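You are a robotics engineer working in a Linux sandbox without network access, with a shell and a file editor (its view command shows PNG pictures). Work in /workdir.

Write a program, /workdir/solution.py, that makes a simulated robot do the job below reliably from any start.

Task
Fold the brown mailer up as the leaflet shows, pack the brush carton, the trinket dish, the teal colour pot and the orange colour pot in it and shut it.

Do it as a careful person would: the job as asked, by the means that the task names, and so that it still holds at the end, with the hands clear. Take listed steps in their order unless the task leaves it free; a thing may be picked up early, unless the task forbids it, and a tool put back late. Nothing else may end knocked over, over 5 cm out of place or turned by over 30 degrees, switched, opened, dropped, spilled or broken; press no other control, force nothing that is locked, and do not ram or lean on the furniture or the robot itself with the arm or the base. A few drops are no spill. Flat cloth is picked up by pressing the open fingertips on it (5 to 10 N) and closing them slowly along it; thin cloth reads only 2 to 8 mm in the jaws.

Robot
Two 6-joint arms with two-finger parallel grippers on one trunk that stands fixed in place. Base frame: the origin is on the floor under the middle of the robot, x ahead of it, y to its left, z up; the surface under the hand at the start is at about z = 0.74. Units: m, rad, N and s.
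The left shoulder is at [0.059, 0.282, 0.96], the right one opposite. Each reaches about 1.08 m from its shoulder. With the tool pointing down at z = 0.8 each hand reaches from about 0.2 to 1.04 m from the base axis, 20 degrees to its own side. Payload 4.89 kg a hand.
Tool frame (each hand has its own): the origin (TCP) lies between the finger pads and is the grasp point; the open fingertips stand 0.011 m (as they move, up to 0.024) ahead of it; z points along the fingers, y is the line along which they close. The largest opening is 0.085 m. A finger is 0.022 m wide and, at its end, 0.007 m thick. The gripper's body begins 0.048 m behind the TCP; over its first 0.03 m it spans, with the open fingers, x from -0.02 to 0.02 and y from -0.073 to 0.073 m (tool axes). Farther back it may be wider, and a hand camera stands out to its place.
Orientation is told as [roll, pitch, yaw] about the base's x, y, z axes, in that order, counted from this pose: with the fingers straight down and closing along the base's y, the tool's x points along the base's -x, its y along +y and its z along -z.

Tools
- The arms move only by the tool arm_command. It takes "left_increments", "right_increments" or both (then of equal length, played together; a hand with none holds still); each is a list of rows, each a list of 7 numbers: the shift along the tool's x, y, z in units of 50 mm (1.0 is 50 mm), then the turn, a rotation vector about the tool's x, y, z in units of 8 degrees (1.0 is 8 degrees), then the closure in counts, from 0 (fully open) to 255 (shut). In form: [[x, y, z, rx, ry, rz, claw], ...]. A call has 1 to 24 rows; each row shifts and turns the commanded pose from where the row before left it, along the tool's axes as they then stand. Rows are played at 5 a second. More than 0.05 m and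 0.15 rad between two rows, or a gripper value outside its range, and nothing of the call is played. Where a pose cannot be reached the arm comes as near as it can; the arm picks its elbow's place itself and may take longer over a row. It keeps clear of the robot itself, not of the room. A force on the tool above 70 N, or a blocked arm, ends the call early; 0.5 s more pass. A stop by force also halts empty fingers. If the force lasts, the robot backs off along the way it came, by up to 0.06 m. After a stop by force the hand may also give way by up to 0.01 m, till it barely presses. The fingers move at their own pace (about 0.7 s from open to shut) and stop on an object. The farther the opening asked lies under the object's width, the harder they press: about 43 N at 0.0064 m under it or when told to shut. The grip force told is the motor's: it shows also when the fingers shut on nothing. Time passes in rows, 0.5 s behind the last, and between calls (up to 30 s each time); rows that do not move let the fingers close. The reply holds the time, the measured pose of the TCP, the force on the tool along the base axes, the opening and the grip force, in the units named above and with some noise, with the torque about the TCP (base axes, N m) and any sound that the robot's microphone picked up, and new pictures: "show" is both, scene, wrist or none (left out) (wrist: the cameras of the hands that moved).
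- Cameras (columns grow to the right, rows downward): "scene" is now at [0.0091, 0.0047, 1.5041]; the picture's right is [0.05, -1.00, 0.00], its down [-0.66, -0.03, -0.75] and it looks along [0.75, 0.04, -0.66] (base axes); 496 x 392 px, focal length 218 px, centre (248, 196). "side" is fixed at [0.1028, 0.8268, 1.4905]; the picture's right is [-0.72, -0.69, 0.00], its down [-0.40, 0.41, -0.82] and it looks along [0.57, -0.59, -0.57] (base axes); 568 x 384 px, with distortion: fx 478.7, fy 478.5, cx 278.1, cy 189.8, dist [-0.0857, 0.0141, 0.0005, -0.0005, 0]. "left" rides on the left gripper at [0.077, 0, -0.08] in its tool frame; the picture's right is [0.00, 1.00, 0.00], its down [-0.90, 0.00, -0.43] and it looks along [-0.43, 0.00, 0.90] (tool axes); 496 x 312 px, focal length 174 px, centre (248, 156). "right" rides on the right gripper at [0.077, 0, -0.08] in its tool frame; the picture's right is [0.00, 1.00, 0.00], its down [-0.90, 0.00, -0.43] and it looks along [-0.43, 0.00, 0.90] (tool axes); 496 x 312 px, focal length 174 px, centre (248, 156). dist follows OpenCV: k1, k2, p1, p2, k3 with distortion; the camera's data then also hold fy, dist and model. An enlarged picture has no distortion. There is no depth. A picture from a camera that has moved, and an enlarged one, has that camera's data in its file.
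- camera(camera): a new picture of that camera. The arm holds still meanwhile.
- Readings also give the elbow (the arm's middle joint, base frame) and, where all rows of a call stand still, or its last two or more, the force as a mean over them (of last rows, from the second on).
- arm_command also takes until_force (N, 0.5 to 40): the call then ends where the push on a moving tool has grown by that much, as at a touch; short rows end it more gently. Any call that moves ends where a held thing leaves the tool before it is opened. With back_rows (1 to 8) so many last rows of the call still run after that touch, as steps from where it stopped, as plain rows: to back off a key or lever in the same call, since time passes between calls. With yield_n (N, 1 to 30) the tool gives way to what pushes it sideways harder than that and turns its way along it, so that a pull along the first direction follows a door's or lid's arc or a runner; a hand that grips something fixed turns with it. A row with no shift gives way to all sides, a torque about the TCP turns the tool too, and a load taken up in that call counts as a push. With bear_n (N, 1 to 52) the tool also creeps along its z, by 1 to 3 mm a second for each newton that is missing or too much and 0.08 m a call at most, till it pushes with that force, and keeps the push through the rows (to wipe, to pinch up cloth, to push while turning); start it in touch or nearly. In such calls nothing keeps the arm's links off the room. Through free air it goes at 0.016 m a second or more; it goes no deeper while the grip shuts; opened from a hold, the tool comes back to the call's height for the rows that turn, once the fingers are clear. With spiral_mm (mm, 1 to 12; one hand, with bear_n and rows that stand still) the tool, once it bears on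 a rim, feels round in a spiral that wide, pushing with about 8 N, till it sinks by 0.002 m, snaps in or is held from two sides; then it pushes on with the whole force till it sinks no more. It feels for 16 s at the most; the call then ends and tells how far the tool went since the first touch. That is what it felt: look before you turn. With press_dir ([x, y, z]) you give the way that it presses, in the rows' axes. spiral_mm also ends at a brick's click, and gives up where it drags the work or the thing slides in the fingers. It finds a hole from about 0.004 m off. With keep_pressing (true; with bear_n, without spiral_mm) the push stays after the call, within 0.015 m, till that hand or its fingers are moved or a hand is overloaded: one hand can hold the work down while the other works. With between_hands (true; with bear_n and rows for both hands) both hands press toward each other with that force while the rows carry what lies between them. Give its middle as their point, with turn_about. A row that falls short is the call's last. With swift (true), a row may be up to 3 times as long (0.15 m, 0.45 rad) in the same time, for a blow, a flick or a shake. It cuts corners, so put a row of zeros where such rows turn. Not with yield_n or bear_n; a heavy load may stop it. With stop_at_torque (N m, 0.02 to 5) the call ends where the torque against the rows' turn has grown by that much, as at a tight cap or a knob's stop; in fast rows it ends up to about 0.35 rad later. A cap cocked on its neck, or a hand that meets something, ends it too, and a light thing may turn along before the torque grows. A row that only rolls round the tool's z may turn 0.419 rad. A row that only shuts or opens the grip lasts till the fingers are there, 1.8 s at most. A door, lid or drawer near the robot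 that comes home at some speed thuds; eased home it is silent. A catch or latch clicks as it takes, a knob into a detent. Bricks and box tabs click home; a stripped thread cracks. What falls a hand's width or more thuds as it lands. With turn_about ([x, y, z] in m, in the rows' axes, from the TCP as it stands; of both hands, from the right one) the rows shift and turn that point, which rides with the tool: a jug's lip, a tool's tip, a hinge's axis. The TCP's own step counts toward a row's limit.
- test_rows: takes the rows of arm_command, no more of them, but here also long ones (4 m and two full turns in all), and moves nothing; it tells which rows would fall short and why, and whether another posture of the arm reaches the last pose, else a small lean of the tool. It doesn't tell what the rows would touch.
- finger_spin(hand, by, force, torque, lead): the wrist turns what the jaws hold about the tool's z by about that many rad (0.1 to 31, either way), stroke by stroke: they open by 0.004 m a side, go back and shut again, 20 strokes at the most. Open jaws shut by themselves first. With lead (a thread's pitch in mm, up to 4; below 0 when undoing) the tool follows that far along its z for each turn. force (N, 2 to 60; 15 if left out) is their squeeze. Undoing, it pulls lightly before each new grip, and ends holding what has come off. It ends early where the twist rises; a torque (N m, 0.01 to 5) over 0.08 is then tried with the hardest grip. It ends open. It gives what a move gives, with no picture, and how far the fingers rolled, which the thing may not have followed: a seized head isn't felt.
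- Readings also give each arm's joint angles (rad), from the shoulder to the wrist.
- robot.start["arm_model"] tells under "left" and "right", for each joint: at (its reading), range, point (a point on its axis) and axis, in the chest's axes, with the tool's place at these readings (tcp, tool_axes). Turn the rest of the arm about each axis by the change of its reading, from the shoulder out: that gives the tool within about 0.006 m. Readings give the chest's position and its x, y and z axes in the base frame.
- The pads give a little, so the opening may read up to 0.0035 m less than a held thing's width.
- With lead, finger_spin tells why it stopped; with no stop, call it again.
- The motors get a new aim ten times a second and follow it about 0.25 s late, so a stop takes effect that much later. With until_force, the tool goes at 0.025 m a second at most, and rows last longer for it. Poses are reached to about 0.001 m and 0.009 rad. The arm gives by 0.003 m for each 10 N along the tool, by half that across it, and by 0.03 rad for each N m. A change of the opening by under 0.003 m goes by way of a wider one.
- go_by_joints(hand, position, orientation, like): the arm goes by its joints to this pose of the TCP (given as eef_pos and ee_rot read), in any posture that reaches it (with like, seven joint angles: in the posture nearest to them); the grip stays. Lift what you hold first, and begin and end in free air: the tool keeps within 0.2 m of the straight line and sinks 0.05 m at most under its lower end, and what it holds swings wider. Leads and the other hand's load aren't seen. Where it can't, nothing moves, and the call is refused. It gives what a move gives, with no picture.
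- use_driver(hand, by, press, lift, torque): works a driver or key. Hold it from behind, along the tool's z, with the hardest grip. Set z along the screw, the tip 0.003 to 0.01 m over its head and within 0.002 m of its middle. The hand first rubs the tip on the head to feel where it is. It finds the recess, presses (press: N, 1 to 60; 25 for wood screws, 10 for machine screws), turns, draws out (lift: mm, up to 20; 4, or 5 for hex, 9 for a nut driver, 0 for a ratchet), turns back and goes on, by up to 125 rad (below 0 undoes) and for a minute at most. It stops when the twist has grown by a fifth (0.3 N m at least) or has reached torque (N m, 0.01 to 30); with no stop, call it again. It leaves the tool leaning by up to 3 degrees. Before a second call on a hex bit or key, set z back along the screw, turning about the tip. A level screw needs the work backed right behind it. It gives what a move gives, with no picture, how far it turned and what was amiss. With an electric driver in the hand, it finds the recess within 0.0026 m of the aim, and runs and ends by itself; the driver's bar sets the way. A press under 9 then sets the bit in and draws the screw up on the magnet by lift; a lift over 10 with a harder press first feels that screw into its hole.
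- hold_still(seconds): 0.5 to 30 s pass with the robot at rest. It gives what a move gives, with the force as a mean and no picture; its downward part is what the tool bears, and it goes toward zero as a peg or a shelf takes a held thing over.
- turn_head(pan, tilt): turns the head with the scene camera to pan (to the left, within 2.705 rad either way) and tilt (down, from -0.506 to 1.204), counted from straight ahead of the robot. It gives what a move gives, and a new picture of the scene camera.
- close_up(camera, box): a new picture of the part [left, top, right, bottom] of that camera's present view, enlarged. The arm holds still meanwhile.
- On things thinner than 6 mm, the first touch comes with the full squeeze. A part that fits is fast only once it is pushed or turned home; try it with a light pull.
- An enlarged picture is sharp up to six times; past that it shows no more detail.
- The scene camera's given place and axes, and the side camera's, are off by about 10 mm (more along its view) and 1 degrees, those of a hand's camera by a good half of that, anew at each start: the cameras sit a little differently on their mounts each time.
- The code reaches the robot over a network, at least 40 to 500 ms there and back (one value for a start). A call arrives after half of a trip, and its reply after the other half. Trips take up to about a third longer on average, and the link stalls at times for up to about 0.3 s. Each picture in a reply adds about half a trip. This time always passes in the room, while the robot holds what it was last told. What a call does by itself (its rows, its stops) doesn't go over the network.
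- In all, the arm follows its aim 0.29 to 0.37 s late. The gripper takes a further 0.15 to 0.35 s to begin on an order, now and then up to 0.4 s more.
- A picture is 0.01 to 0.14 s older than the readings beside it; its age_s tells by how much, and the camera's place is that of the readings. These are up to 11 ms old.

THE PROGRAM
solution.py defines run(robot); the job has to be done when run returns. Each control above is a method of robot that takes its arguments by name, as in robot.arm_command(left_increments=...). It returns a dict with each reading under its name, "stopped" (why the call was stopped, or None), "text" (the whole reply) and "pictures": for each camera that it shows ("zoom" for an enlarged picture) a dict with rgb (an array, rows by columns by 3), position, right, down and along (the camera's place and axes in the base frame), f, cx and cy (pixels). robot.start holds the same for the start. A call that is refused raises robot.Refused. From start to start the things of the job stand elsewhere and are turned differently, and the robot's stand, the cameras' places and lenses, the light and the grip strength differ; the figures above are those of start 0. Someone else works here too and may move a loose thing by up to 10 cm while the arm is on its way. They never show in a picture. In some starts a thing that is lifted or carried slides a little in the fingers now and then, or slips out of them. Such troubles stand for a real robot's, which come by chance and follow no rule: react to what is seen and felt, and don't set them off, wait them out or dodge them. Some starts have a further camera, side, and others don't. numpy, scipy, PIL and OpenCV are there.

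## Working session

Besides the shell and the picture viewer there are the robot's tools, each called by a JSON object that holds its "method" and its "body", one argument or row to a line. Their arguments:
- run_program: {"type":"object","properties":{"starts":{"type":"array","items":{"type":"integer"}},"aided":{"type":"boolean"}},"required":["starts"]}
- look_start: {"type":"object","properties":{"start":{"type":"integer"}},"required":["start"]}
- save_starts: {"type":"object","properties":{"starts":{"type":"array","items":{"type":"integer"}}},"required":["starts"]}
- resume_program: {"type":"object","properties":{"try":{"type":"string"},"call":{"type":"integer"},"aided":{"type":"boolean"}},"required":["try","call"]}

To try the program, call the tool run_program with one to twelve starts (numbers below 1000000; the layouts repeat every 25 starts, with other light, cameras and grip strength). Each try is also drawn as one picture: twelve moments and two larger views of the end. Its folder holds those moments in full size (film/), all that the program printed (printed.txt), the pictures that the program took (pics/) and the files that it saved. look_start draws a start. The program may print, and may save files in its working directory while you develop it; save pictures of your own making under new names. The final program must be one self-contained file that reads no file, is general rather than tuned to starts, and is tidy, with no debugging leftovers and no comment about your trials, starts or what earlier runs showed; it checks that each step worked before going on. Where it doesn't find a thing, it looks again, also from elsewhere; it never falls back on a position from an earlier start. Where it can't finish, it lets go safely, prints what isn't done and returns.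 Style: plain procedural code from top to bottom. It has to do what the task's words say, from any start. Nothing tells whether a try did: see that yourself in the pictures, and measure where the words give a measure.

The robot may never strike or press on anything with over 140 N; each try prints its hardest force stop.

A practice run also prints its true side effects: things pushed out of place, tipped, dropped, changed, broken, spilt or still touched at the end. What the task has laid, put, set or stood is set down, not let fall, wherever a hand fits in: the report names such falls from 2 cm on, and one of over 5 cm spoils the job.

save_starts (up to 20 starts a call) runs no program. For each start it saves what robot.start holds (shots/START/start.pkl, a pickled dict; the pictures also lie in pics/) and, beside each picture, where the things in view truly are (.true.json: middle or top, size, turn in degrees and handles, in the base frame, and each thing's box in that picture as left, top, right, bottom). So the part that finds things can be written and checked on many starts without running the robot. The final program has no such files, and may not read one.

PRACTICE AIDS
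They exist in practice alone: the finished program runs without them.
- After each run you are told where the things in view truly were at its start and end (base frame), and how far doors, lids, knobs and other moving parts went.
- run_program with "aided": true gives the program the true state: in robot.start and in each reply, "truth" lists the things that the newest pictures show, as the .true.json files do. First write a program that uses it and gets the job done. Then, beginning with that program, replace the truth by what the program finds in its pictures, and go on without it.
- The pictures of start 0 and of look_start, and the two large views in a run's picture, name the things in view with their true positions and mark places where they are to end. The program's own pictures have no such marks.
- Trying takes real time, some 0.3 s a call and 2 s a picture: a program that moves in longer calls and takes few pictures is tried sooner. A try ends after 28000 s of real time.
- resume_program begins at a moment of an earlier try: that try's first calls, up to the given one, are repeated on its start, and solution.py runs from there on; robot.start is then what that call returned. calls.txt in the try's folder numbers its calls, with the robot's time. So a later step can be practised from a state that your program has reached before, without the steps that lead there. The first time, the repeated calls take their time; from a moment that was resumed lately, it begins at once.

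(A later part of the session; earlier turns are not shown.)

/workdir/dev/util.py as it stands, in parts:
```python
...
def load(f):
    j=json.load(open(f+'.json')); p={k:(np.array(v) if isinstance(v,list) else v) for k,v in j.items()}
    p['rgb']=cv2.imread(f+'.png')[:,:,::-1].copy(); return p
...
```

```bash
cd /workdir; cat dev/lib3.py
```

```text
import numpy as np, cv2, pickle
from scipy.spatial.transform import Rotation as Rot
np.set_printoptions(precision=1, suppress=True, linewidth=200)
R0 = np.diag([-1.0, 1.0, -1.0])
S = {}
HANDS=("left","right")
def rpy(r=0,p=0,y=0):
    return Rot.from_euler("xyz",[r,p,y],degrees=True).as_matrix()@R0
def measured(r,h):
    return (np.array(r[h+"_eef_pos"]),Rot.from_euler("xyz",r[h+"_ee_rot"]).as_matrix()@R0)
def note(r):
    if "left_eef_pos" in r: S["last"]=r
    if "truth" in r: S["truth"]=r["truth"]
    return r
def sync(hands=HANDS):
    for h in hands:
        p,R=measured(S["last"],h); f=R.T@np.array(S["last"][h+"_wrist_force"])
        if np.linalg.norm(f)>2.5: p=p-R@(f*[0.00015,0.00015,0.0003])
        S[h]=(p,R)
def init(robot,c=None,yaw=None):
    S["robot"]=robot; note(robot.start)
    if "left_eef_pos" not in robot.start: note(robot.hold_still(seconds=0.5))
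    sync()
    S["grip"]={h:int(round(np.clip((0.085-S["last"][h+"_width"])/0.085*255,0,255))) for h in HANDS}
    if c is not None: setbox(c,yaw)
    else: boxtruth()
def setbox(c,yaw):
    S["c"]=np.array([c[0],c[1],0.74]); S["yaw"]=yaw; S["B"]=Rot.from_euler("z",yaw,degrees=True).as_matrix()
def boxtruth():
    t=[t for t in S["truth"] if t["name"]=="brown mailer"][0]; setbox(t["centre"],t["yaw"])
def W(u,v,z): return S["c"]+S["B"]@np.array([u,v,z])/1000
def toB(p): return (np.array(p)-S["c"])@S["B"]*1000
def tiplen(g): return float(np.interp(g,[0,64,128,192,255],[10.8,17.5,21.5,23.5,23.9]))
def ori(spin=0,lean=0,toward=0):
    """spin: turn of the hand about the vertical from 'camera at the front'; lean: the wrist leans toward the box direction 'toward' (deg, 0=+u, 90=+v)"""
    a=np.radians(toward); ax=S["B"]@np.array([-np.sin(a),np.cos(a),0])
    return Rot.from_rotvec(ax*np.radians(lean)).as_matrix()@rpy(0,0,S["yaw"]+90+spin)
def tip(u,v,z,R,g=255,off=(0,0,0)):
    """pose with the fingertip point (plus tool offset in mm) at the box point"""
    return (W(u,v,z)-R@(np.array(off,float)+[0,0,tiplen(g)])/1000,R,g)
def rows_for(start,poses):
    p,R=start; rows=[]
    for q,Q,g in poses:
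        rows.append([*(R.T@(q-p)/0.05),*(Rot.from_matrix(R.T@Q).as_rotvec()/np.radians(8)),float(g)])
        p,R=q,Q
    return [[float(x) for x in r] for r in rows]
def interp(a,b,n):
    rv=Rot.from_matrix(a[1].T@b[1]).as_rotvec()
    return [(a[0]+(b[0]-a[0])*k/n,a[1]@Rot.from_rotvec(rv*k/n).as_matrix(),b[2]) for k in range(1,n+1)]
def go(step=40,turn=8,show=None,**kw):
    ways={h:kw.pop(h) for h in HANDS if h in kw}
    ways={h:(w if isinstance(w,list) else [w]) for h,w in ways.items()}
    m=max(len(w) for w in ways.values()); P={h:[] for h in ways}; cur={h:S[h] for h in ways}
    for k in range(m):
        n=1; goal={h:w[min(k,len(w)-1)] for h,w in ways.items()}
        for h,g in goal.items():
            n=max(n,np.linalg.norm(g[0]-cur[h][0])*1000/step,np.degrees(Rot.from_matrix(cur[h][1].T@g[1]).magnitude())/turn)
        n=int(np.ceil(n-1e-6))
        for h,g in goal.items():
            P[h]+=interp(cur[h],g,n); cur[h]=g
    n=len(next(iter(P.values())))
    for i in range(0,n,24):
        a={h+"_increments":rows_for(S[h],P[h][i:i+24]) for h in P}
        if show and i+24>=n: a["show"]=show
        r=note(S["robot"].arm_command(**a,**kw))
        for h in P:
            e=P[h][i:i+24][-1]; S[h]=e[:2]; S["grip"][h]=e[2]
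        odd=[l for l in r["text"].split("\n") if any(w in l for w in ("reach","clear","short","sound","heard","click","thud","block","crack"))]
        if odd: print("  !!",odd)
        if r["stopped"] or any("short" in l or "reach" in l for l in odd):
            if "until_force" not in kw: print("  stopped",r["stopped"])
            note(S["robot"].hold_still(seconds=0.5)); sync(P); break
    return r
def zoom(cam,P,half):
    if cam not in S.setdefault("cams",{}) or cam in HANDS: S["cams"][cam]=S["robot"].camera(camera=cam)["pictures"][cam]
    c=S["cams"][cam]
    d=np.array(P)-c["position"]; z=d@c["along"]
    u=c["cx"]+c["f"]*(d@c["right"])/z; v=c["cy"]+c["f"]*(d@c["down"])/z
    H,Wd=c["rgb"].shape[:2]; w=half/1000*c["f"]/z; h=w*H/Wd
    return note(S["robot"].close_up(camera=cam,box=[int(max(0,u-w)),int(max(0,v-h)),int(min(Wd,u+w)),int(min(H,v+h))]))
SHORT={"front wall":"F","back wall":"B","lid":"Lid","tuck flap":"Tk"}
for s in ("left","right"):
    for k,v in {"front ear":"fe","back ear":"be","outer wall":"ow","wall top":"wt","inner wall":"iw","lid wing":"wg"}.items(): SHORT[s+" "+k]=s[0].upper()+v
def ang():
    return {SHORT[t["name"].replace("brown mailer ","")]:t["now"] for t in S.get("truth",[]) if "moves" in t and "mailer" in t["name"]}
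def brief(tag="",hands=HANDS):
    r=S["last"]; s=f"{tag} t{r['time_s']}"
    for h in hands:
        p,R=measured(r,h); s+=f" {h[0].upper()}{toB(p+R[:,2]*tiplen(S['grip'][h])/1000)} f{np.array(r.get(h+'_mean force',r[h+'_wrist_force']))@S['B']}"
    s+=" "+" ".join(f"{k}={v:.0f}" for k,v in sorted(ang().items()) if abs(v)>0.5)
    for t in S.get("truth",[]):
        if t["name"]=="brown mailer":
            d=toB(t["centre"])
            if abs(d[0])+abs(d[1])>1.9 or abs(t["yaw"]-S["yaw"])>0.9 or t["tilt"]: s+=f" box{d} {t['yaw']-S['yaw']:.0f} tilt{t['tilt']}"
    print(s)
def look(tag,P=(0,0,30),half=170,cam="scene",hands=HANDS):
    zoom(cam,W(*P),half); brief(tag,hands)
def still(t=0.5): return note(S["robot"].hold_still(seconds=t))
SG={"left":1,"right":-1}
OTHER={"left":"right","right":"left"}
def O(h,cam=0,lean=0,az=0):
    """hand orientation in the hand's mirrored box frame: azimuth 0 outward, 90 toward the lid, -90 toward the front wall"""
    s=SG[h]; d=lambda a: S["B"]@np.array([s*np.cos(np.radians(a)),np.sin(np.radians(a)),0])
    x=d(cam); z=np.array([0,0,-1.0]); R=np.stack([x,np.cross(z,x),z],1)
    return Rot.from_rotvec(np.cross([0,0,1.0],d(az))*np.radians(lean)).as_matrix()@R
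def P(h,U,v,z,cam=0,lean=0,az=0,g=255,off=(0,0,0)):
    return tip(SG[h]*U,v,z,O(h,cam,lean,az),g,(off[0],off[1]*SG[h],off[2]))
def up(h,dz,g=None): return (S[h][0]+[0,0,dz/1000],S[h][1],S["grip"][h] if g is None else g)
def arc(c,r,a): a=np.radians(a); return c[0]+r*np.cos(a),c[1]+r*np.sin(a)
def see(tag,P=(0,0,40),half=220,cam="scene",hands=HANDS): look(tag,P,half,cam,hands)
def rebox():
    zoom("scene",W(0,0,20),220); boxtruth(); print("box",S["c"],S["yaw"])
PIV={"front wall":(0,-56),"back wall":(0,56),"left outer wall":(-90.8,0),"right outer wall":(90.8,0)}
def setbox(c,yaw):
    S["c"]=np.array([c[0],c[1],0.74]); S["yaw"]=yaw; S["B"]=Rot.from_euler("z",yaw,degrees=True).as_matrix()
    s=1 if np.sin(np.radians(yaw))>0 else -1; SG["left"],SG["right"]=s,-s
def rebox():
    zoom("scene",W(0,0,20),220); T={t["name"]:t for t in S["truth"]}
    m=T["brown mailer"]; A=[(0,0)]; Bp=[m["centre"][:2]]
    for k,p in PIV.items():
        if "brown mailer "+k in T: A.append(p); Bp.append(T["brown mailer "+k]["pivot"][:2])
    A=np.array(A)/1000; Bp=np.array(Bp); a=A-A.mean(0); b=Bp-Bp.mean(0); y0=np.radians(m["yaw"])
    z=((b[:,0]+1j*b[:,1])*(a[:,0]-1j*a[:,1])).sum()+0.004*np.exp(1j*y0); y=np.angle(z)
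    c=Bp.mean(0)-np.array([[np.cos(y),-np.sin(y)],[np.sin(y),np.cos(y)]])@A.mean(0)
    setbox(c,np.degrees(y)); print("box",np.round(c*1000,1),round(np.degrees(y),1))
def hold(h,U,v,cam,lean,az,depth=11,high=110):
    go(**{h:[P(h,U,v,high,cam,lean,az),P(h,U,v,18,cam,lean,az)]})
    go(**{h:P(h,U,v,4-depth-3,cam,lean,az)},step=6)
def front_wall(h):
    o=OTHER[h]
    go(**{o:P(o,15,25,110,0,25,20),h:P(h,24,-135,110,-90)})
    hold(o,15,25,0,25,20)
    def E(v,z,U=24,lean=0): return P(h,U,v,z,-90,lean,0,off=(-11,0,0))
    def A(t,r,U=24,lean=0): v,z=arc((-56,0.2),r,180-t); return E(v,z,U,lean)
    go(**{h:[E(-120,30),E(-117,6)]})
    go(**{h:[E(-116,0.2),E(-105,0.2)]},step=3); brief("pushed")
    go(**{h:[A(t,49) for t in np.arange(2.5,46,2.5)]}); see("45")
    go(**{h:[A(t,np.interp(t,[45,90],[49,42]),np.interp(t,[60,120],[24,50]),0) for t in np.arange(50,151,5)]}); still(4); see("150")
    go(**{h:[A(t,42,50) for t in np.arange(140,70,-10)]+[E(-85,80,50)]}); see("rel")
    go(**{o:[up(o,20),P(o,250,0,200,0,10,0)]})
def front_wall(h):
    o=OTHER[h]
    go(**{o:P(o,15,25,110,0,25,20),h:P(h,24,-135,110,-90)})
    hold(o,15,25,0,25,20)
    def E(v,z,U=24,lean=0): return P(h,U,v,z,-90,lean,-90,off=(-11,0,0))
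    def A(t,r,U=24,lean=0): v,z=arc((-56,-0.3),r,180-t); return E(v,z,U,lean)
    go(**{h:[E(-120,30),E(-117,6)]})
    go(**{h:[E(-116,-0.3),E(-105,-0.3)]},step=3); brief("pushed")
    go(**{h:[A(t,49) for t in np.arange(2.5,46,2.5)]}); see("45")
    go(**{h:[E(-105,42),E(-125,35),E(-120,10,24,20)]}); see("let")
    go(**{h:[E(-108,9,24,20)]+[A(t,np.interp(t,[15,50],[50,42]),np.interp(t,[40,110],[24,50]),np.interp(t,[40,80],[20,0])) for t in np.arange(15,151,7.5)]}); still(3); see("150")
    go(**{h:[A(t,42,50) for t in np.arange(140,70,-15)]+[E(-85,80,50)]}); see("rel")
    go(**{o:[up(o,20),P(o,250,0,200,0,10,0)]})
def lidpush(h,t):
    k=[20,90,105,120,135,145,160]
    r,l,U=(np.interp(t,k,a) for a in ([172,170,160,120,72,46,42],[65,60,50,35,20,10,5],[65,65,62,55,45,35,30]))
    v,z=arc((56,0),r,t); n=np.array([np.sin(np.radians(t)),-np.cos(np.radians(t))]); d=1+11*abs(n[0])+7*abs(n[1])*np.sin(np.radians(l))
    return P(h,U,v+n[0]*d,z+n[1]*d,-90,l,0)
def back_wall(h):
    """h pinches the front wall at U=50"""
    o=OTHER[h]
    def T(a,g=255):
        v,z=arc((56,0),114,180-a); l=30*a/63; r=np.radians(l)
        return P(h,50,v+12*np.sin(r),z+12*np.cos(r),0,l,90,g)
    go(**{o:P(o,60,82,100,0,25,0)}); hold(o,60,82,0,25,0,7,60)
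    go(**{h:[T(a) for a in np.arange(7,64,7)]}); still(1); see("swung",(0,50,40))
    go(**{h:[T(a) for a in np.arange(56,27,-7)]}); go(**{o:[up(o,30),P(o,150,60,90,0,25,0)]})
    go(**{h:[T(a) for a in (21,14,7,0)],o:P(o,130,-12,60,0,35,0)})
    hold(o,130,-12,0,35,0,7,40)
    go(**{h:T(0,170)}); go(**{h:[P(h,50,-58,90,0,0,0,170),P(h,200,60,130,-90,10,0),P(h,160,225,90,-90,50,0),P(h,110,225,42,-90,65,0)]}); see("ready",(0,100,40))
    go(**{h:P(h,65,222,42,-90,65,0)},step=20); see("under",(0,100,40))
    go(**{h:[lidpush(h,t) for t in np.arange(20,91,7)]}); see("90",(0,60,80))
    go(**{h:[lidpush(h,t) for t in np.arange(96,160,4.5)]}); still(8); see("150",(0,0,60))
    go(**{h:[lidpush(h,t) for t in np.arange(150,69,-10)]+[P(h,200,150,170,-90,40,0)]}); see("rel",(0,60,80))
def earpush(h,s,t,extra=0,r=33,z=12):
    """s=-1 front ear, +1 back ear"""
    a=np.radians(t); e=np.array([np.cos(a),-s*np.sin(a)]); n=np.array([np.sin(a),s*np.cos(a)])
    az=s*np.interp(t,[-35,0,45,90,165],[55,30,10,-5,-25] if s<0 else [48,25,3,-10,-25]); l=np.interp(t,[60,110],[40,40] if s<0 else [48,40])
    R=S["B"].T@O(h,-90,l,az); m=np.array([n[0]*SG[h],n[1],0]); d=1+11*abs(m@R[:,0])+7*abs(m@R[:,1])+extra
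    U,v=np.array([88.3,s*57])+r*e+d*n
    return P(h,U,v,z,-90,l,az)
def ear(h,s,top=168):
    a=earpush(h,s,-30,10); hi=(a[0]-a[1][:,2]*0.06,a[1],255); hi2=(hi[0]+[0,0,0.07],a[1],255)
    go(**{h:[hi2,hi,a]})
    go(**{h:[earpush(h,s,t) for t in np.linspace(-30,top,21)]}); still(1); see(f"ear{s}",(SG[h]*90,0,30),120)
    b=earpush(h,s,75,5)
    go(**{h:[earpush(h,s,t) for t in np.linspace(top,85,6)]+[b,(b[0]-b[1][:,2]*0.06,b[1],255)]}); see("rel",(SG[h]*90,0,30),120)
def gcount(w): return int(round(np.interp(w,[0,85],[228,0])))
def base_hold(h,depth=10): hold(h,25,-2,-45,15,-20,depth,130)
def side_lift(h):
    def E(U,z,lean=0): return P(h,U,0,z,0,lean,0,off=(-11,0,0))
    go(**{h:[E(218,100),E(214,20),E(213,6)]})
    go(**{h:[E(212,-0.3),E(197,-0.3)]},step=3); brief("pushed")
    go(**{h:[E(*arc((147.5,-0.3),49.5,t)) for t in np.arange(2.5,51,2.5)]}); see("lift",(SG[h]*130,0,20),120)
    go(**{h:[E(190,46),E(222,45)]}); see("let",(SG[h]*130,0,20),120)
def side_roll(h):
    c=(SG[h]*110,0,40)
    def F(U,z,lean,w,inner=False):
        return P(h,U,0,z,-90,lean,0,255 if w==0 else gcount(w),off=(0,-(w/2+(0 if inner else 7))*YS[h],0))
    YS={h:np.sign(O(h,-90)[:,1]@S["B"][:,0])}
    go(**{h:[F(215,45,20,0),F(212,9,30,0),F(193,9,30,0)]})
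    go(**{h:[F(*arc((90.8,1),np.interp(t,[10,40],[101,95]),t),30,np.interp(t,[40,80],[0,36])) for t in np.arange(10,91,8)]}); see("up",c,120)
    go(**{h:[F(*arc((90,58),38,t),25,36) for t in np.arange(100,161,10)]}); see("160",c,120)
    go(**{h:[F(60,57,20,36,True)]}); see("flat",c,120)
    go(**{h:[F(59,45,15,35,True),F(61,33,10,33,True)]},step=6); see("down",c,120)
    go(**{h:[F(67,22,5,26,True),F(75,15,0,18,True)]},step=4); see("down2",c,120)
    go(**{h:[P(h,88.5,0,12,-90,0,0,gcount(12))]},step=2); see("near",c,120)
    go(**{h:[P(h,88.5,0,12,-90,0,0,255)]}); print("width",S["last"][h+"_width"]); see("pinch",c,120)
    go(**{h:[P(h,88.5,0,12,-90,0,0,gcount(25))]}); go(**{h:up(h,90)}); see("off",c,120)

def free(hands=HANDS): still(0.5); sync(hands)
def refront(h,top=159):
    def A(t,r=42): return P(h,40,*arc((-56,-0.3),r,180-t),-90,0,0,off=(-11,0,0))
    go(**{h:[P(h,40,-110,130,-90),P(h,40,-100,45,-90),A(70)]})
    go(**{h:[A(t) for t in np.linspace(77,top,12)]}); still(8); see("front",(0,0,30),150)
    go(**{h:[A(t) for t in np.arange(150,70,-15)]+[P(h,40,-100,90,-90)]}); see("rel",(0,0,30),150)
def gcount(w): return int(round(255*(1-w/85)))
def side_raise(h):
    c=(SG[h]*110,0,40)
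    def E(U,z,lean,v=-10): return P(h,U,v,z,0,lean,0,off=(-11,0,0))
    def C(U,z,lean): return P(h,U,-10,z,0,lean,0)
    go(**{h:[E(218,40,15),E(212,13,25),E(197,13,25)]})
    go(**{h:[E(*arc((90.8,1),np.interp(t,[10,40],[103,95]),t),np.interp(t,[10,60],[25,35])) for t in np.arange(10,91,8)]})
    go(**{h:[E(*arc((90,60),r,t),l) for t,r,l in ((105,33,35),(120,30,35),(135,26,35),(148,20,32))]}); see("over",c,120)
    go(**{h:[C(88,62,30)]},step=3); see("ridge",c,120)
    for z,l in ((58,30),(54,25),(51,15),(49,5),(46,0)):
        go(**{h:[C(88-(58-z)*np.tan(np.radians(l))*0.6,z,l)]},step=2,turn=4); see("press",c,120)
    go(**{h:[C(88,66,10),C(120,85,20),C(170,90,20)]},step=15); see("free",c,120)
def side_close(h):
    c=(SG[h]*90,0,40); ys=np.sign(O(h,-90)[:,1]@S["B"][:,0])
    def F(U,z,lean,w,v=0): return P(h,U,v,z,-90,lean,0,gcount(w),off=(0,w/2*ys,0))
    go(**{h:[F(185,70,30,38),F(170,42,35,38)]})
    go(**{h:[F(92.5,45,35,38)]},step=10); see("in",c,120)
    go(**{h:[F(92.5,38,25,36),F(92.5,28,12,32),F(92.3,20,0,24)]},step=4,turn=4); see("down",c,120)
    for w in (16,10,6,2):
        go(**{h:[F(min(92.3,88.5+w/2),14,0,w)]},step=3); print(S["last"][h+"_width"]); see("close",c,120)
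    go(**{h:F(105,16,0,33)}); see("open",c,120); go(**{h:F(105,25,0,70)}); go(**{h:up(h,80)}); see("off",c,120)
def side_click(h):
    c=(SG[h]*90,0,40)
    go(**{h:[P(h,88.5,-10,90),P(h,88.5,-10,62)]}); go(**{h:P(h,88.5,-10,51)},step=2); see("click",c,120); go(**{h:P(h,88.5,-10,120)})
def wall_hold(h):
    Q=lambda d,g:(lambda p:(p[0]-p[1][:,2]*d/1000,p[1],g))(P(h,46,-58.5,36,0,25,-9))
    go(**{h:[Q(110,gcount(24)),Q(30,gcount(24)),Q(0,gcount(24))]}); go(**{h:Q(0,255)}); print("width",S["last"][h+"_width"])
def wall_let(h):
    p,R=S[h]; g=gcount(24); go(**{h:(p,R,g)}); go(**{h:[(p-R[:,2]*0.05,R,g),(p-R[:,2]*0.05+S["B"]@[SG[h]*0.08,-0.01,0.04],R,g)]})
def wingpush(h,t,extra=0,r=36,z=88,v0=62):
    a=np.radians(t); e=np.array([np.cos(a),-np.sin(a)]); n=np.array([np.sin(a),np.cos(a)])
    az=np.interp(t,[-35,0,45,90,165],[35,25,3,-10,-30]); l=50
    R=S["B"].T@O(h,-90,l,az); m=np.array([n[0]*SG[h],n[1],0]); d=1+11*abs(m@R[:,0])+7*abs(m@R[:,1])+extra
    U,v=np.array([82.2,v0])+r*e+d*n
    return P(h,U,v,z,-90,l,az)
def wing(h,top=135):
    c=(SG[h]*60,50,100)
    a=wingpush(h,0,10); hi=(a[0]-a[1][:,2]*0.06,a[1],255)
    go(**{h:[P(h,210,40,150,-90,40,10),hi,a]})
    for t0,t1 in ((0,30),(30,70),(70,110),(110,top)):
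        go(**{h:[wingpush(h,t) for t in np.linspace(t0,t1,6)]}); see(f"wing{t1}",c,170)
    b=wingpush(h,50,8)
    go(**{h:[wingpush(h,t) for t in np.linspace(top,60,6)]+[b,(b[0]-b[1][:,2]*0.06,b[1],255)]}); see("rel",c,170)
HINGE=np.array([59.8,55.3])
def ridge(th): a=np.radians(th); return HINGE+109.4*np.array([-np.sin(a),np.cos(a)])
def tuckgrip(h,th,tau,g=255,r=22,U=35):
    a=np.radians(th+tau); v,z=ridge(th)+r*np.array([-np.sin(a),np.cos(a)]); p=P(h,U,v,z,0,th+tau,-90)
    return (p[0],p[1],g)
def tuck(h):
    c=(0,40,130); g=gcount(40)
    go(**{h:[tuckgrip(h,-4,4,g,85),tuckgrip(h,-4,4,g)]}); go(**{h:tuckgrip(h,-4,4)}); print("width",S["last"][h+"_width"]); see("gripped",c,190)
    go(**{h:[tuckgrip(h,np.interp(t,[0,95],[-4,-12]),t) for t in np.linspace(5,50,7)]}); see("50",c,190)
    go(**{h:[tuckgrip(h,np.interp(t,[0,95],[-4,-12]),t) for t in np.linspace(56,95,7)]}); see("95",c,190)
    go(**{h:[tuckgrip(h,np.interp(t,[55,95],[-4,-12]),t) for t in np.linspace(88,55,6)]}); see("55",c,190)
    go(**{h:tuckgrip(h,-4,55,g)}); go(**{h:tuckgrip(h,-4,55,g,80)}); see("rel",c,190)
def straddle(h,th,tau,rt,rl,lean=None,U=0):
    """inner edge of the near fingertip on the tuck flap, of the far one on the lid"""
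    a,b=np.radians(th+tau),np.radians(th); K=ridge(th)
    A=K+rt*np.array([-np.sin(a),np.cos(a)])+np.array([np.cos(a),np.sin(a)]); Bk=K+rl*np.array([np.sin(b),-np.cos(b)])+np.array([np.cos(b),np.sin(b)])
    d=Bk-A; w=np.hypot(*d); l=np.degrees(np.arctan2(d[1],d[0])) if lean is None else lean
    v,z=A+w/2*np.array([np.cos(np.radians(l)),np.sin(np.radians(l))])
    return P(h,U,v,z,0,l,-90,gcount(w))
def lay(h,U,v,half,cam,tilt,az,grip,g,gap=1.0):
    """pose that sets an item (gripped with the tips 'grip' mm over its underside) on the floor, tipped about one bottom edge"""
    R=O(h,cam,tilt,az); d=S["B"]@np.array([SG[h]*np.cos(np.radians(az)),np.sin(np.radians(az)),0]); t=np.radians(tilt)
    edge=W(SG[h]*U,v,2+gap)+d*half/1000; mid=edge+(-d*np.cos(t)+np.array([0,0,np.sin(t)]))*half/1000
    return (mid-R[:,2]*(grip+tiplen(g))/1000,R,g)
def rot(ax,deg): return Rot.from_rotvec(np.array(ax,float)*np.radians(deg)).as_matrix()
def grasp(o,R,pitch,grip,g,back=0):
    """o, R: underside middle and axes of the item, x toward the hand's camera; pitch leans the wrist toward the camera"""
    T=R@rot((0,1,0),pitch)@np.diag([1.0,-1,-1])
    return (o+R[:,2]*grip/1000-T[:,2]*(tiplen(g)+back)/1000,T,g)
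def spot(h,U,v,half,cam,tilt,az,gap=1.0):
    d=lambda a:S["B"]@np.array([SG[h]*np.cos(np.radians(a)),np.sin(np.radians(a)),0])
    Q=rot(np.cross([0,0,1.0],d(az)),tilt); x=d(cam); R=Q@np.stack([x,np.cross([0,0,1.0],x),[0,0,1.0]],1)
    edge=W(SG[h]*U,v,2+gap)+d(az)*half/1000
    return edge-Q@d(az)*half/1000,R
def pack(h,c,camyaw,width,pitch,grip,U,v,cam,tilt,az):
    o=np.array([c[0],c[1],0.74]); R=rot((0,0,1),camyaw); g=gcount(width+20); gs=gcount(width-8)
    rz=lambda p,dz:(p[0]+[0,0,dz/1000],p[1],p[2])
    go(**{h:[rz(grasp(o,R,pitch,grip,g),110),rz(grasp(o,R,pitch,grip,g),25)]}); S["robot"].camera(camera=h)
    p=grasp(o,R,pitch,grip,gcount(width)); go(**{h:(p[0],p[1],g)},step=15); go(**{h:(p[0],p[1],gs)}); w=S["last"][h+"_width"]*1000; print("width",w)
    go(**{h:rz((p[0],p[1],gs),85)}); r=still(1); print("load",r[h+"_mean force"]); S["robot"].camera(camera=h)
    o,R=spot(h,U,v,width/2,cam,tilt,az); q=grasp(o,R,pitch,grip,gcount(width)); q=(q[0],q[1],gs)
    go(**{h:[P(h,215,-25,85,cam,15,-90,gs),(W(SG[h]*U*0.5,min(v,0)-10,112),q[1],gs),rz(q,50),rz(q,12)]},step=25); go(**{h:q},step=4); see("down",(0,0,30),130)
    g=gcount(w+9); go(**{h:(q[0],q[1],g)}); go(**{h:[rz((q[0],q[1],g),25),(W(SG[h]*U*0.5,min(v,0)-10,112),q[1],g)]},step=20)
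    go(**{h:P(h,230,-25,110,-90,10,0,g)}); see("placed",(0,0,30),130)
    print([(t["name"],toB(t["centre"]).round(0).tolist(),round(t["yaw"]-S["yaw"]),t["tilt"]) for t in S["truth"] if t["name"] in("colour pot","brush carton","trinket dish") and abs(toB(t["centre"])[0])<95])
def straddle(h,th,tau,rt,rl=40,lean=None,w=None,U=0):
    a,b=np.radians(th+tau),np.radians(th); K=ridge(th)
    A=K+rt*np.array([-np.sin(a),np.cos(a)])+np.array([np.cos(a),np.sin(a)]); Bk=K+rl*np.array([np.sin(b),-np.cos(b)])+np.array([np.cos(b),np.sin(b)])
    d=Bk-A; w=np.hypot(*d) if w is None else w; l=np.degrees(np.arctan2(d[1],d[0])) if lean is None else lean
    v,z=A+w/2*np.array([np.cos(np.radians(l)),np.sin(np.radians(l))])
    return P(h,U,v,z,0,l,-90,gcount(w))
def tuck(h):
    c=(0,40,130); g=gcount(40)
    go(**{h:[tuckgrip(h,-4,4,g,85),tuckgrip(h,-4,4,g)]}); go(**{h:tuckgrip(h,-4,4)}); print("width",S["last"][h+"_width"])
    go(**{h:[tuckgrip(h,np.interp(t,[0,105],[-4,-14]),t) for t in np.linspace(5,105,15)]}); see("105",c,190)
    go(**{h:[tuckgrip(h,np.interp(t,[55,105],[-4,-14]),t) for t in np.linspace(98,57,7)]})
    go(**{h:tuckgrip(h,-4,57,g)}); go(**{h:tuckgrip(h,-4,57,g,80)}); see("rel",c,190)
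def wingpush(h,t,extra=0,r=36,z=88,v0=62):
    a=np.radians(t); e=np.array([np.cos(a),-np.sin(a)]); n=np.array([np.sin(a),np.cos(a)])
    az=np.interp(t,[-35,0,45,90,175],[35,25,3,-10,-35]); l=50
    R=S["B"].T@O(h,-90,l,az); m=np.array([n[0]*SG[h],n[1],0]); d=1+11*abs(m@R[:,0])+7*abs(m@R[:,1])+extra
    U,v=np.array([82.2,v0])+r*e+d*n
    return P(h,U,v,z,-90,l,az)
def wing(h,top=178):
    c=(SG[h]*60,50,100)
    a=wingpush(h,0,10); hi=(a[0]-a[1][:,2]*0.06,a[1],255)
    go(**{h:[P(h,210,40,150,-90,40,10),hi,a]})
    go(**{h:[wingpush(h,t) for t in np.linspace(0,top,22)]}); still(3); see("wing",c,170)
    b=wingpush(h,70,8)
    go(**{h:[wingpush(h,t) for t in np.linspace(top,80,7)]+[b,(b[0]-b[1][:,2]*0.06,b[1],255)]}); see("rel",c,170)
def shut(h):
    c=(0,20,90); p=straddle(h,-5,55,24,0,0,70)
    go(**{h:[(p[0]+[0,0,0.05],p[1],p[2]),(p[0]+[0,0,0.012],p[1],p[2])]})
    go(**{h:[straddle(h,-3,70,28,0,0,70),straddle(h,0,92,32,0,0,70)]},step=10); see("down",c,190)
    wall_let(OTHER[h])
    for a in ((15,92,33,0,-5,65),(30,92,33,0,-15,60),(40,93,33,42),(50,96,31,41),(60,100,29,39),(66,100,27,38),(71,98,24,36),(76,96,19,34)):
        go(**{h:straddle(h,*a)},step=10); see(str(a[:2]),c,190)
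    go(**{h:up(h,0,gcount(60))}); go(**{h:up(h,60)}); see("off",c,190)
def brief(tag="",hands=HANDS):
    r=S["last"]; s=f"{tag} t{r['time_s']}"
    for h in hands:
        p,R=measured(r,h); s+=f" {h[0].upper()}{toB(p+R[:,2]*tiplen(S['grip'][h])/1000)} f{np.array(r.get(h+'_mean force',r[h+'_wrist_force']))@S['B']}"
    s+=" "+" ".join(f"{k}={v:.0f}" for k,v in sorted(ang().items()) if abs(v)>0.5 and (k in("B","Lid","Tk","Lwg","Rwg") or abs(v-90)>1.6))
    for t in S.get("truth",[]):
        if t["name"]=="brown mailer":
            d=toB(t["centre"])
            if abs(d[0])+abs(d[1])>2.9 or abs(t["yaw"]-S["yaw"])>1.5 or t["tilt"]: s+=f" box{d} {t['yaw']-S['yaw']:.0f} tilt{t['tilt']}"
    print(s)
def backstop(h):
    Q=lambda U,v,z:P(h,U,v,z,-60,50,30)
    go(**{h:[P(h,200,0,130,-30,35,10),Q(150,100,90),Q(15,90,26)]}); go(**{h:Q(10,70,24)},step=6)
```

```bash
cd /workdir; cat solution.py | sed -n '/^def viewpoint/,$p'; cat dev/util.py; cat dev/lay.py; cat dev/mont.py; ls runs | tail -15; ls runs/035_start1 runs/035_start1/pics; ls -la --time-style=full-iso runs/035_start*/data.pkl
```

```text
def viewpoint(target, distance, camera, lean, toward):
    """The pose from which a hand's camera sees a point clear of the fingers."""
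    axes = hand_axes(camera, lean, toward)
    sight = axes @ turn(Y, -14) @ Z
    return target - sight * distance - axes @ np.array([77.0, 0, -80]), axes, 0.0
import pickle
def run(robot):
    state.update(robot=robot,clicks=0); note(robot.start); take_readings_as_aim(); D=[]
    def keep(tag,r,cam,h=None):
        D.append(dict(tag=tag,pic=r["pictures"][cam],pose=state.get(h),meas=measured(h) if h else None,truth=r.get("truth")))
    move_both({h:[aside(h)] for h in HANDS})
    r=robot.camera(camera="scene"); keep("scene",r,"scene"); c=r["pictures"]["scene"]
    T=list(r["truth"])
    for y in (330,0,-330):
        P=np.array([[x,y+d,740] for x in (540,1120) for d in (-200,200)])/1000-c["position"]; z=P@c["along"]
        u=c["cx"]+c["f"]*(P@c["right"])/z; v=c["cy"]+c["f"]*(P@c["down"])/z
        r=robot.close_up(camera="scene",box=[int(u.min()),int(v.min()),int(u.max()),int(v.max())]); keep("tile",r,"zoom")
    m=[t for t in T if t["name"]=="brown mailer"][0]; state["box"]=np.array([m["centre"][0]*1000,m["centre"][1]*1000,m["yaw"]+90]); mid=box_point(0,60)
    for h in HANDS:
        s=SIDE[h]
        for dist,cam,lean,tow in ((380,180,15,180),(240,180+s*55,35,s*110),(330,s*90,20,s*130),(300,s*35,35,s*160)):
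            p=viewpoint(mid,dist,cam,lean,tow)
            if dist==240: print(robot.test_rows(**{h+"_increments":rows_along(state[h],[p,(p[0]+X*300,p[1],0)])}))
            move(h,p); keep("cal_"+h,robot.camera(camera=h),h,h)
        move(h,viewpoint(mid,380,s*110,15,180))
        for t in T:
            if t["name"] in (("brush carton","trinket dish") if h=="left" else ("colour pot",)):
                o=np.array(t["centre"])*1000; lean=np.clip((np.hypot(o[0]-59,o[1]-s*282)-800)/4,0,40)
                p=tip_pose(o+Z*70,hand_axes(180,lean,180),85)
                move(h,raised(p,60),p); keep("item",robot.camera(camera=h),h,h); move(h,raised(p,60))
        move(h,aside(h))
    pickle.dump(D,open("data.pkl","wb"))
import json,cv2,numpy as np
def load(f):
    j=json.load(open(f+'.json')); p={k:(np.array(v) if isinstance(v,list) else v) for k,v in j.items()}
    p['rgb']=cv2.imread(f+'.png')[:,:,::-1].copy(); return p
def proj(p,P):
    P=P-p['position']; d=P@p['along']
    return np.stack([p['cx']+p['f']*(P@p['right'])/d,p['cy']+p['f']*(P@p['down'])/d],-1)
import json,glob,numpy as np,cv2,pickle
def things(n):
    T=[]
    for f in sorted(glob.glob(f'/workdir/shots/{n}/pics/*.true.json')):
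        j=json.load(open(f)); j=j if isinstance(j,list) else j['things']
        for t in j:
            k=(t['name'],tuple(t.get('centre',t.get('top',[0]))))
            if k not in [x[0] for x in T]: T.append((k,t))
    return [t for k,t in T]
half=[(0,-109.8),(88.3,-109.8),(116,-106.3),(140.8,-92.5),(140.8,-57),(149,-54),(202,-50),(202,50),(149,54),(140.8,57),(140.8,92.5),(116,106.3),(88,110),(112,122),(128.5,158),(128.5,198.5),(82,215),(78,220),(78,255),(66,267),(0,267)]
OUT=np.array(half+[(-u,v) for u,v in half[::-1]])/1000
if __name__=="__main__":
    ims=[]
    for n in range(20):
        im=np.full((270,400,3),255,np.uint8); px=lambda p:np.int32(np.stack([200-np.array(p)[...,1]*330,270-(np.array(p)[...,0]-0.45)*330],-1))
        for x in (0.6,0.7,0.8,0.9,1.0,1.1): cv2.line(im,(0,int(270-(x-0.45)*330)),(400,int(270-(x-0.45)*330)),(225,225,225))
        for y in np.arange(-.5,.6,.1): cv2.line(im,(int(200-y*330),0),(int(200-y*330),270),(225,225,225) if abs(y)>.01 else (150,150,150))
        s=""
        for t in things(n):
            if 'centre' not in t or 'size' not in t: continue
            a=np.radians(t.get('yaw',0)); R=np.array([[np.cos(a),-np.sin(a)],[np.sin(a),np.cos(a)]]); c=np.array(t['centre'][:2])
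            if t['name']=='brown mailer': cv2.polylines(im,[px(OUT@R.T+c)],True,(0,90,180),2); s=f"{n}: {c} {t['yaw']}"
            elif 'mailer' not in t['name']:
                col={'brush carton':(0,160,0),'trinket dish':(200,0,200),'colour pot':(0,0,255)}.get(t['name'],(90,90,90))
                cv2.fillPoly(im,[px(np.array([[1,1],[1,-1],[-1,-1],[-1,1]])*np.array(t['size'][:2])/2@R.T+c)],col)
        cv2.putText(im,s,(3,14),0,0.5,(0,0,0),1); cv2.rectangle(im,(0,0),(399,269),0); ims.append(im)
    cv2.imwrite('/workdir/view/m.png',np.vstack([np.hstack(ims[i:i+4]) for i in range(0,20,4)]))
import sys,glob,cv2,numpy as np,os
# usage: mont.py run cols scale pattern...
run=sorted(glob.glob(f'/workdir/runs/{sys.argv[1]}*'))[-1] if sys.argv[1]!='last' else sorted(glob.glob('/workdir/runs/*'))[-1]
cols=int(sys.argv[2]); sc=float(sys.argv[3]); fs=[]
for p in sys.argv[4:]: fs+=sorted(glob.glob(f'{run}/pics/{p}*.png') or glob.glob(f'{run}/{p}*.png'))
ims=[]
for f in fs:
    im=cv2.imread(f); im=cv2.resize(im,None,fx=sc,fy=sc,interpolation=cv2.INTER_AREA if sc<1 else cv2.INTER_CUBIC)
    cv2.putText(im,os.path.basename(f)[:-4],(3,14),0,0.5,(0,0,255),1); ims.append(im)
H=max(i.shape[0] for i in ims); W=max(i.shape[1] for i in ims)
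ims=[cv2.copyMakeBorder(i,0,H-i.shape[0],0,W-i.shape[1],0) for i in ims]
while len(ims)%cols: ims.append(ims[0]*0)
cv2.imwrite('/workdir/view/m.png',np.vstack([np.hstack(ims[i:i+cols]) for i in range(0,len(ims),cols)]))
print(run,len(fs))
032_start0
033_start0
034_start0
035_start1
035_start10
035_start11
035_start13
035_start14
035_start15
035_start16
035_start3
035_start5
035_start6
035_start7
035_start9
runs/035_start1:
calls.txt
data.pkl
film
film.png
pics
printed.txt
solution.py

runs/035_start1/pics:
000_left.json
000_left.png
000_right.json
000_right.png
000_scene.json
000_scene.png
000_side.json
000_side.png
002_scene.json
002_scene.png
003_zoom.json
003_zoom.png
004_zoom.json
004_zoom.png
005_zoom.json
005_zoom.png
008_left.json
008_left.png
011_left.json
011_left.png
014_left.json
014_left.png
016_left.json
016_left.png
020_left.json
020_left.png
024_left.json
024_left.png
029_right.json
029_right.png
033_right.json
033_right.png
036_right.json
036_right.png
038_right.json
038_right.png
042_right.json
042_right.png
046_right.json
046_right.png
-rw-r--r-- 1 agent agent 7958601 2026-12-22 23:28:23.138307725 +0000 runs/035_start1/data.pkl
-rw-r--r-- 1 agent agent 7959146 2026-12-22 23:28:20.266307588 +0000 runs/035_start10/data.pkl
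-rw-r--r-- 1 agent agent 7958954 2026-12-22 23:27:30.218305195 +0000 runs/035_start11/data.pkl
-rw-r--r-- 1 agent agent 7958733 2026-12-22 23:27:29.366305154 +0000 runs/035_start13/data.pkl
-rw-r--r-- 1 agent agent 7958679 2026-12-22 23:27:56.414306447 +0000 runs/035_start14/data.pkl
-rw-r--r-- 1 agent agent 7958289 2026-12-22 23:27:36.358305489 +0000 runs/035_start15/data.pkl
-rw-r--r-- 1 agent agent 7958455 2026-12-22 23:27:55.826590214 +0000 runs/035_start16/data.pkl
-rw-r--r-- 1 agent agent 7958966 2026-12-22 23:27:55.130306386 +0000 runs/035_start3/data.pkl
-rw-r--r-- 1 agent agent 7958726 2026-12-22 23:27:22.658304834 +0000 runs/035_start5/data.pkl
-rw-r--r-- 1 agent agent 7959677 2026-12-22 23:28:03.586306790 +0000 runs/035_start6/data.pkl
-rw-r--r-- 1 agent agent 7958785 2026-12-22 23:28:17.426307452 +0000 runs/035_start7/data.pkl
-rw-r--r-- 1 agent agent 7958735 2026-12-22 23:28:21.222307633 +0000 runs/035_start9/data.pkl
```

```bash
cd /workdir; cat dev/geo.py; cat dev/kin.py; cat dev/reach.py; cut -c1-400 runs/035_start1/printed.txt | head -30
```

```text
"""offline clearance model: gripper point cloud against the mailer's panels (box frame, mm)"""
import numpy as np, cv2
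from scipy.spatial.transform import Rotation as Rot
exec(open('/workdir/dev/lib3.py').read())
setbox((0.70,0.0),-90)
def boxpts(x0,x1,y0,y1,z0,z1,d=4):
    g=[np.linspace(a,b,max(2,int(abs(b-a)/d)+1)) for a,b in ((x0,x1),(y0,y1),(z0,z1))]
    X=np.stack(np.meshgrid(*g,indexing='ij'),-1)
    m=np.ones(X.shape[:3],bool); m[1:-1,1:-1,1:-1]=False; return X[m]
def bar(a,b,r,hx):
    return np.vstack([[[x,p[0]+r*np.cos(t),p[1]+r*np.sin(t)] for x in np.linspace(-hx,hx,5) for t in np.arange(8)*np.pi/4] for p in np.linspace(a,b,14)])
def cyl(r,z0,z1): return np.array([[r*np.cos(t),r*np.sin(t),z] for z in np.arange(z0,z1,8) for t in np.arange(28)*np.pi/14])
_c={}
def cloud(g):
    if g in _c: return _c[g]
    w=max(0,85*(1-g/255))/2; tipz=tiplen(g); parts={}
    ph=np.arcsin(np.clip((w-4.7)/57.15,-1,1)); drv=np.radians(46)*(1-w/42.5)
    pad=[];link=[]
    for s in (1,-1):
        pad.append(boxpts(-11,11,s*w,s*(w+7),tipz-25,tipz,3))
        j=(w+7.5,tipz-44.5); k=(w+25.5,tipz-51); d=(30.6+31.8*np.cos(drv-0.13),-83.7+31.8*np.sin(drv-0.13))
        f=lambda p:np.array([s*p[0],p[1]])
        link+=[bar(f((w+4,tipz-20)),f(k),4.5,12),bar(f(k),f(d),5,13.5),bar(f(d),f((30.6,-83.5)),6,12),bar(f(j),f((13.2,-77.5)),5.5,19.5)]
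    parts={"pad":np.vstack(pad),"link":np.vstack(link),"palm":boxpts(-20,20,-36,36,-78,-48,6),"body":cyl(37.5,-150,-78),"wrist":cyl(46,-290,-150),"cam":boxpts(45,95,-15,15,-112,-74,6),"lump":boxpts(-58,-35,-18,18,-135,-92,6)}
    _c[g]=parts; return parts
def arcpts(c,r,a0,a1): return [(c[0]+r*np.cos(a),c[1]+r*np.sin(a)) for a in np.radians(np.linspace(a0,a1,6))]
def panels(A):
    """A: angles by short name; returns name -> (outline, R, t)"""
    def hinge(par,p,ax,a):
        R,t=par; Q=Rot.from_rotvec(np.array(ax,float)*np.radians(a)).as_matrix(); p=np.array([*p,1.0]); return R@Q,t+R@(p-Q@p)
    I=(np.eye(3),np.zeros(3)); g=lambda k:A.get(k,A.get(k[1:],0) if len(k)==3 and k[0] in "LR" and k!="Lid" else 0)
    rect=lambda u0,u1,v0,v1:[(u0,v0),(u1,v0),(u1,v1),(u0,v1)]
    F=hinge(I,(0,-56),(-1,0,0),g("F")); B=hinge(I,(0,56),(1,0,0),g("B")); L=hinge(B,(0,110.4),(1,0,0),g("Lid")); T=hinge(L,(0,219.8),(1,0,0),g("Tk"))
    out={"base":(rect(-90.8,90.8,-56,56),*I),"F":(rect(-88.3,88.3,-109.8,-56),*F),"B":(rect(-88.3,88.3,56,110.4),*B),"Lid":(rect(-82.2,82.2,110.4,219.8),*L),
      "Tk":([(-78,219.8),(78,219.8)]+arcpts((60,249),18,0,90)+arcpts((-60,249),18,90,180),*T)}
    ear=np.array([(88.3,57.3),(136,57.3),(140.8,62),(140.8,92.5),(116,106.3),(88.3,108.3)]); wing=np.array(arcpts((82.5,158),46,-90,0)+[(128.5,198.5),(82.5,214.5)])
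    for n,s in (("R",1),("L",-1)):
        m=lambda o,t=1:np.array(o)*[s,t]; ax=(0,-s,0)
        out[n+"fe"]=(m(ear,-1),*hinge(F,(s*88.3,0),ax,g(n+"fe"))); out[n+"be"]=(m(ear),*hinge(B,(s*88.3,0),ax,g(n+"be")))
        out[n+"wg"]=(m(wing),*hinge(L,(s*82.2,0),ax,g(n+"wg")))
        ow=hinge(I,(s*90.8,0),ax,g(n+"ow")); wt=hinge(ow,(s*144.9,0),ax,g(n+"wt")); iw=hinge(wt,(s*149.4,0),ax,g(n+"iw"))
        out[n+"ow"]=(m(rect(90.8,149.4,-56.8,56.8)),*ow); out[n+"iw"]=(m([(149.4,-53.8),(202.5,-50.2),(202.5,50.2),(149.4,53.8)]),*iw)
    return out
def pdist(X,o):
    o=np.array(o,float); a=o[None]; b=np.roll(o,-1,0)[None]; p=X[:,None,:2]; e=b-a
    t=np.clip(((p-a)*e).sum(-1)/np.maximum((e*e).sum(-1),1e-9),0,1); d=np.linalg.norm(p-a-t[...,None]*e,axis=-1).min(1)
    cr=e[...,0]*(p-a)[...,1]-e[...,1]*(p-a)[...,0]; ins=(cr>=-1e-6).all(1)|(cr<=1e-6).all(1)
    return np.hypot(np.where(ins,0,d),X[:,2]-1)-1
def hand(pose):
    p,R,g=pose; return {k:toB(p+X@R.T/1000) for k,X in cloud(g).items()}
def clear(pose,A,lim=8,other=None):
    H=hand(pose); out=[]
    for n,(o,R,t) in panels(A).items():
        ds={k:pdist((X-t)@R,o).min() for k,X in H.items()}
        out+=[f"{n}/{k}:{d:.0f}" for k,d in ds.items() if d<lim]
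    out+=[f"table/{k}:{X[:,2].min():.0f}" for k,X in H.items() if X[:,2].min()<(25 if k!="pad" else 0)]
    if other is not None:
        from scipy.spatial import cKDTree
        d=cKDTree(np.vstack(list(hand(other).values()))).query(np.vstack(list(H.values())))[0].min()
        if d<30: out.append(f"hands:{d:.0f}")
    return " ".join(out)
def draw(poses,A,f='/workdir/view/g.png'):
    im=np.full((520,1500,3),255,np.uint8)
    for i,(a,b) in enumerate(((0,2),(1,2),(0,1))):
        px=lambda X:np.int32(np.stack([250+500*i+X[:,a]*1.1,(420 if b==2 else 300)-X[:,b]*1.1],1))
        for n,(o,R,t) in panels(A).items(): cv2.polylines(im,[px(np.c_[o,np.ones(len(o))]@R.T+t)],True,(0,90,180),1)
        for q in poses:
            for X in hand(q).values():
                for u,v in px(X):
                    if 0<=u<1500 and 0<=v<520: im[v,u]=0
    cv2.imwrite(f,im)
import pickle,numpy as np
from scipy.spatial.transform import Rotation as Rot
M=pickle.load(open('/workdir/shots/0/start.pkl','rb'))['arm_model']
J=[0,1,3,4,5,6]
def fk(h,q):
    m=M[h]; R=np.eye(3); t=np.zeros(3); P=[];A=[]
    for k,j in enumerate(J):
        a=np.array(m['axis'][j]); a/=np.linalg.norm(a); p=np.array(m['point'][j])
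        P.append(R@p+t+[0,0,.96]); A.append(R@a)
        Q=Rot.from_rotvec(a*(q[k]-m['at'][j])).as_matrix()
        t=t+R@(p-Q@p); R=R@Q
    return R@np.array(m['tcp'])+t+[0,0,.96],R@np.array(m['tool_axes']).T,np.array(P),np.array(A)
def ik(h,p,R,q=None):
    m=M[h]; q=np.array([m['at'][j] for j in J]) if q is None else q.copy()
    lo,hi=np.array([m['range'][j] for j in J]).T
    for i in range(80):
        x,Q,P,A=fk(h,q); e=np.r_[p-x,0.25*Rot.from_matrix(R@Q.T).as_rotvec()]
        if np.linalg.norm(e)<1e-4: break
        Jm=np.vstack([np.cross(A,x-P).T,0.25*A.T])
        d=np.linalg.solve(Jm.T@Jm+1e-4*np.eye(6),Jm.T@e)
        q=np.clip(q+d*min(1,0.3/np.abs(d).max()),lo,hi)
    return q,np.linalg.norm(e)
if __name__=='__main__':
    R0=np.diag([-1.,1,-1])
    for z in (0.764,0.9):
      for pitch in (20,0,-20,-40):
        out=[]
        for y in (-0.1,0,0.1,0.2,0.3,0.4):
            q=None;best=None
            for x in np.arange(0.6,1.2,0.01):
                q,e=ik('left',np.array([x,y,z]),Rot.from_euler('y',pitch,degrees=True).as_matrix()@R0,q)
                if e<5e-4: best=round(x,2)
                elif best: break
            out.append(float(best or 0))
        print(z,pitch,out)
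from kin import *
import sys
R0=np.diag([-1.,1,-1])
def O(cam,lean,az,s=1):
    d=lambda a: np.array([np.sin(np.radians(a)),s*np.cos(np.radians(a)),0])
    x=d(cam); z=np.array([0,0,-1.0]); R=np.stack([x,np.cross(z,x),z],1)
    return Rot.from_rotvec(np.cross([0,0,1.0],d(az))*np.radians(lean)).as_matrix()@R
def lim(cam,lean,az,y,z):
    q=None;best=None;qb=np.zeros(6)
    for k in np.linspace(0,1,10): q,e=ik('left',np.array([0.6,y,z]),O(-90+k*((cam+90+180)%360-180),lean*k,az),q)
    for x in np.arange(0.6,1.2,0.01):
        q,e=ik('left',np.array([x,y,z]),O(cam,lean,az),q)
        if e<5e-4: best=round(x,2); qb=q
        elif best: break
    return best,np.round(np.degrees(qb))
if __name__=="__main__":
  for cam,lean,az,z in [(0,30,90,0.86),(0,40,90,0.86),(0,50,90,0.86),(180,55,0,0.82),(180,55,0,0.93),(0,30,0,0.76)]:
    print(cam,lean,az,z,[lim(cam,lean,az,y,z)[0] for y in (-0.05,0,0.05,0.1,0.15)])
{'stopped': None, 'text': 'left hand would fall short: row 2 (row 2: joint 3 at its end (1 is at the shoulder); short by 0.104 m and 0.0 rad; no clear posture reaches the last pose from here)', 'left hand would fall short': 'row 2 (row 2: joint 3 at its end (1 is at the shoulder); short by 0.104 m and 0.0 rad; no clear posture reaches the last pose from here)', 'truth': [{'name': 'brown mailer', '
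{'stopped': None, 'text': 'right hand would fall short: row 2 (row 2: joint 3 at its end (1 is at the shoulder); short by 0.081 m and 0.0 rad; no clear posture reaches the last pose from here)', 'right hand would fall short': 'row 2 (row 2: joint 3 at its end (1 is at the shoulder); short by 0.081 m and 0.0 rad; no clear posture reaches the last pose from here)', 'truth': [{'name': 'brown mailer',
```

```bash
cd /workdir; cat > dev/d35.py <<'EOF'
import pickle,numpy as np,cv2,sys
STARTS=[1,3,5,6,7,9,10,11,13,14,15,16]
def D(k): return pickle.load(open(f'/workdir/runs/035_start{k}/data.pkl','rb'))
def grid(ims,cols,f='/workdir/view/m.png'):
    H=max(i.shape[0] for i in ims); W=max(i.shape[1] for i in ims)
    ims=[cv2.copyMakeBorder(i if i.ndim==3 else cv2.cvtColor(i,cv2.COLOR_GRAY2BGR),0,H-i.shape[0],0,W-i.shape[1],0) for i in ims]
    while len(ims)%cols: ims.append(ims[0]*0)
    cv2.imwrite(f,np.vstack([np.hstack(ims[i:i+cols]) for i in range(0,len(ims),cols)]))
def bgr(p): return np.ascontiguousarray(p['rgb'][:,:,::-1])
if __name__=='__main__':
    d=D(int(sys.argv[1])); grid([bgr(e['pic']) for e in d],4); print([(e['tag'],e['pic']['rgb'].shape,round(e['pic']['f'])) for e in d]); print(d[0]['pic'].keys())
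EOF
python dev/d35.py 9
```

```text
[('scene', (392, 496, 3), 239), ('tile', (392, 496, 3), 1032), ('tile', (392, 496, 3), 1020), ('tile', (392, 496, 3), 988), ('cal_left', (312, 496, 3), 174), ('cal_left', (312, 496, 3), 174), ('cal_left', (312, 496, 3), 174), ('cal_left', (312, 496, 3), 174), ('item', (312, 496, 3), 174), ('item', (312, 496, 3), 174), ('cal_right', (312, 496, 3), 174), ('cal_right', (312, 496, 3), 174), ('cal_right', (312, 496, 3), 174), ('cal_right', (312, 496, 3), 174), ('item', (312, 496, 3), 174), ('item', (312, 496, 3), 174)]
dict_keys(['position', 'right', 'down', 'along', 'f', 'cx', 'cy', 'age_s', 'rgb'])
```

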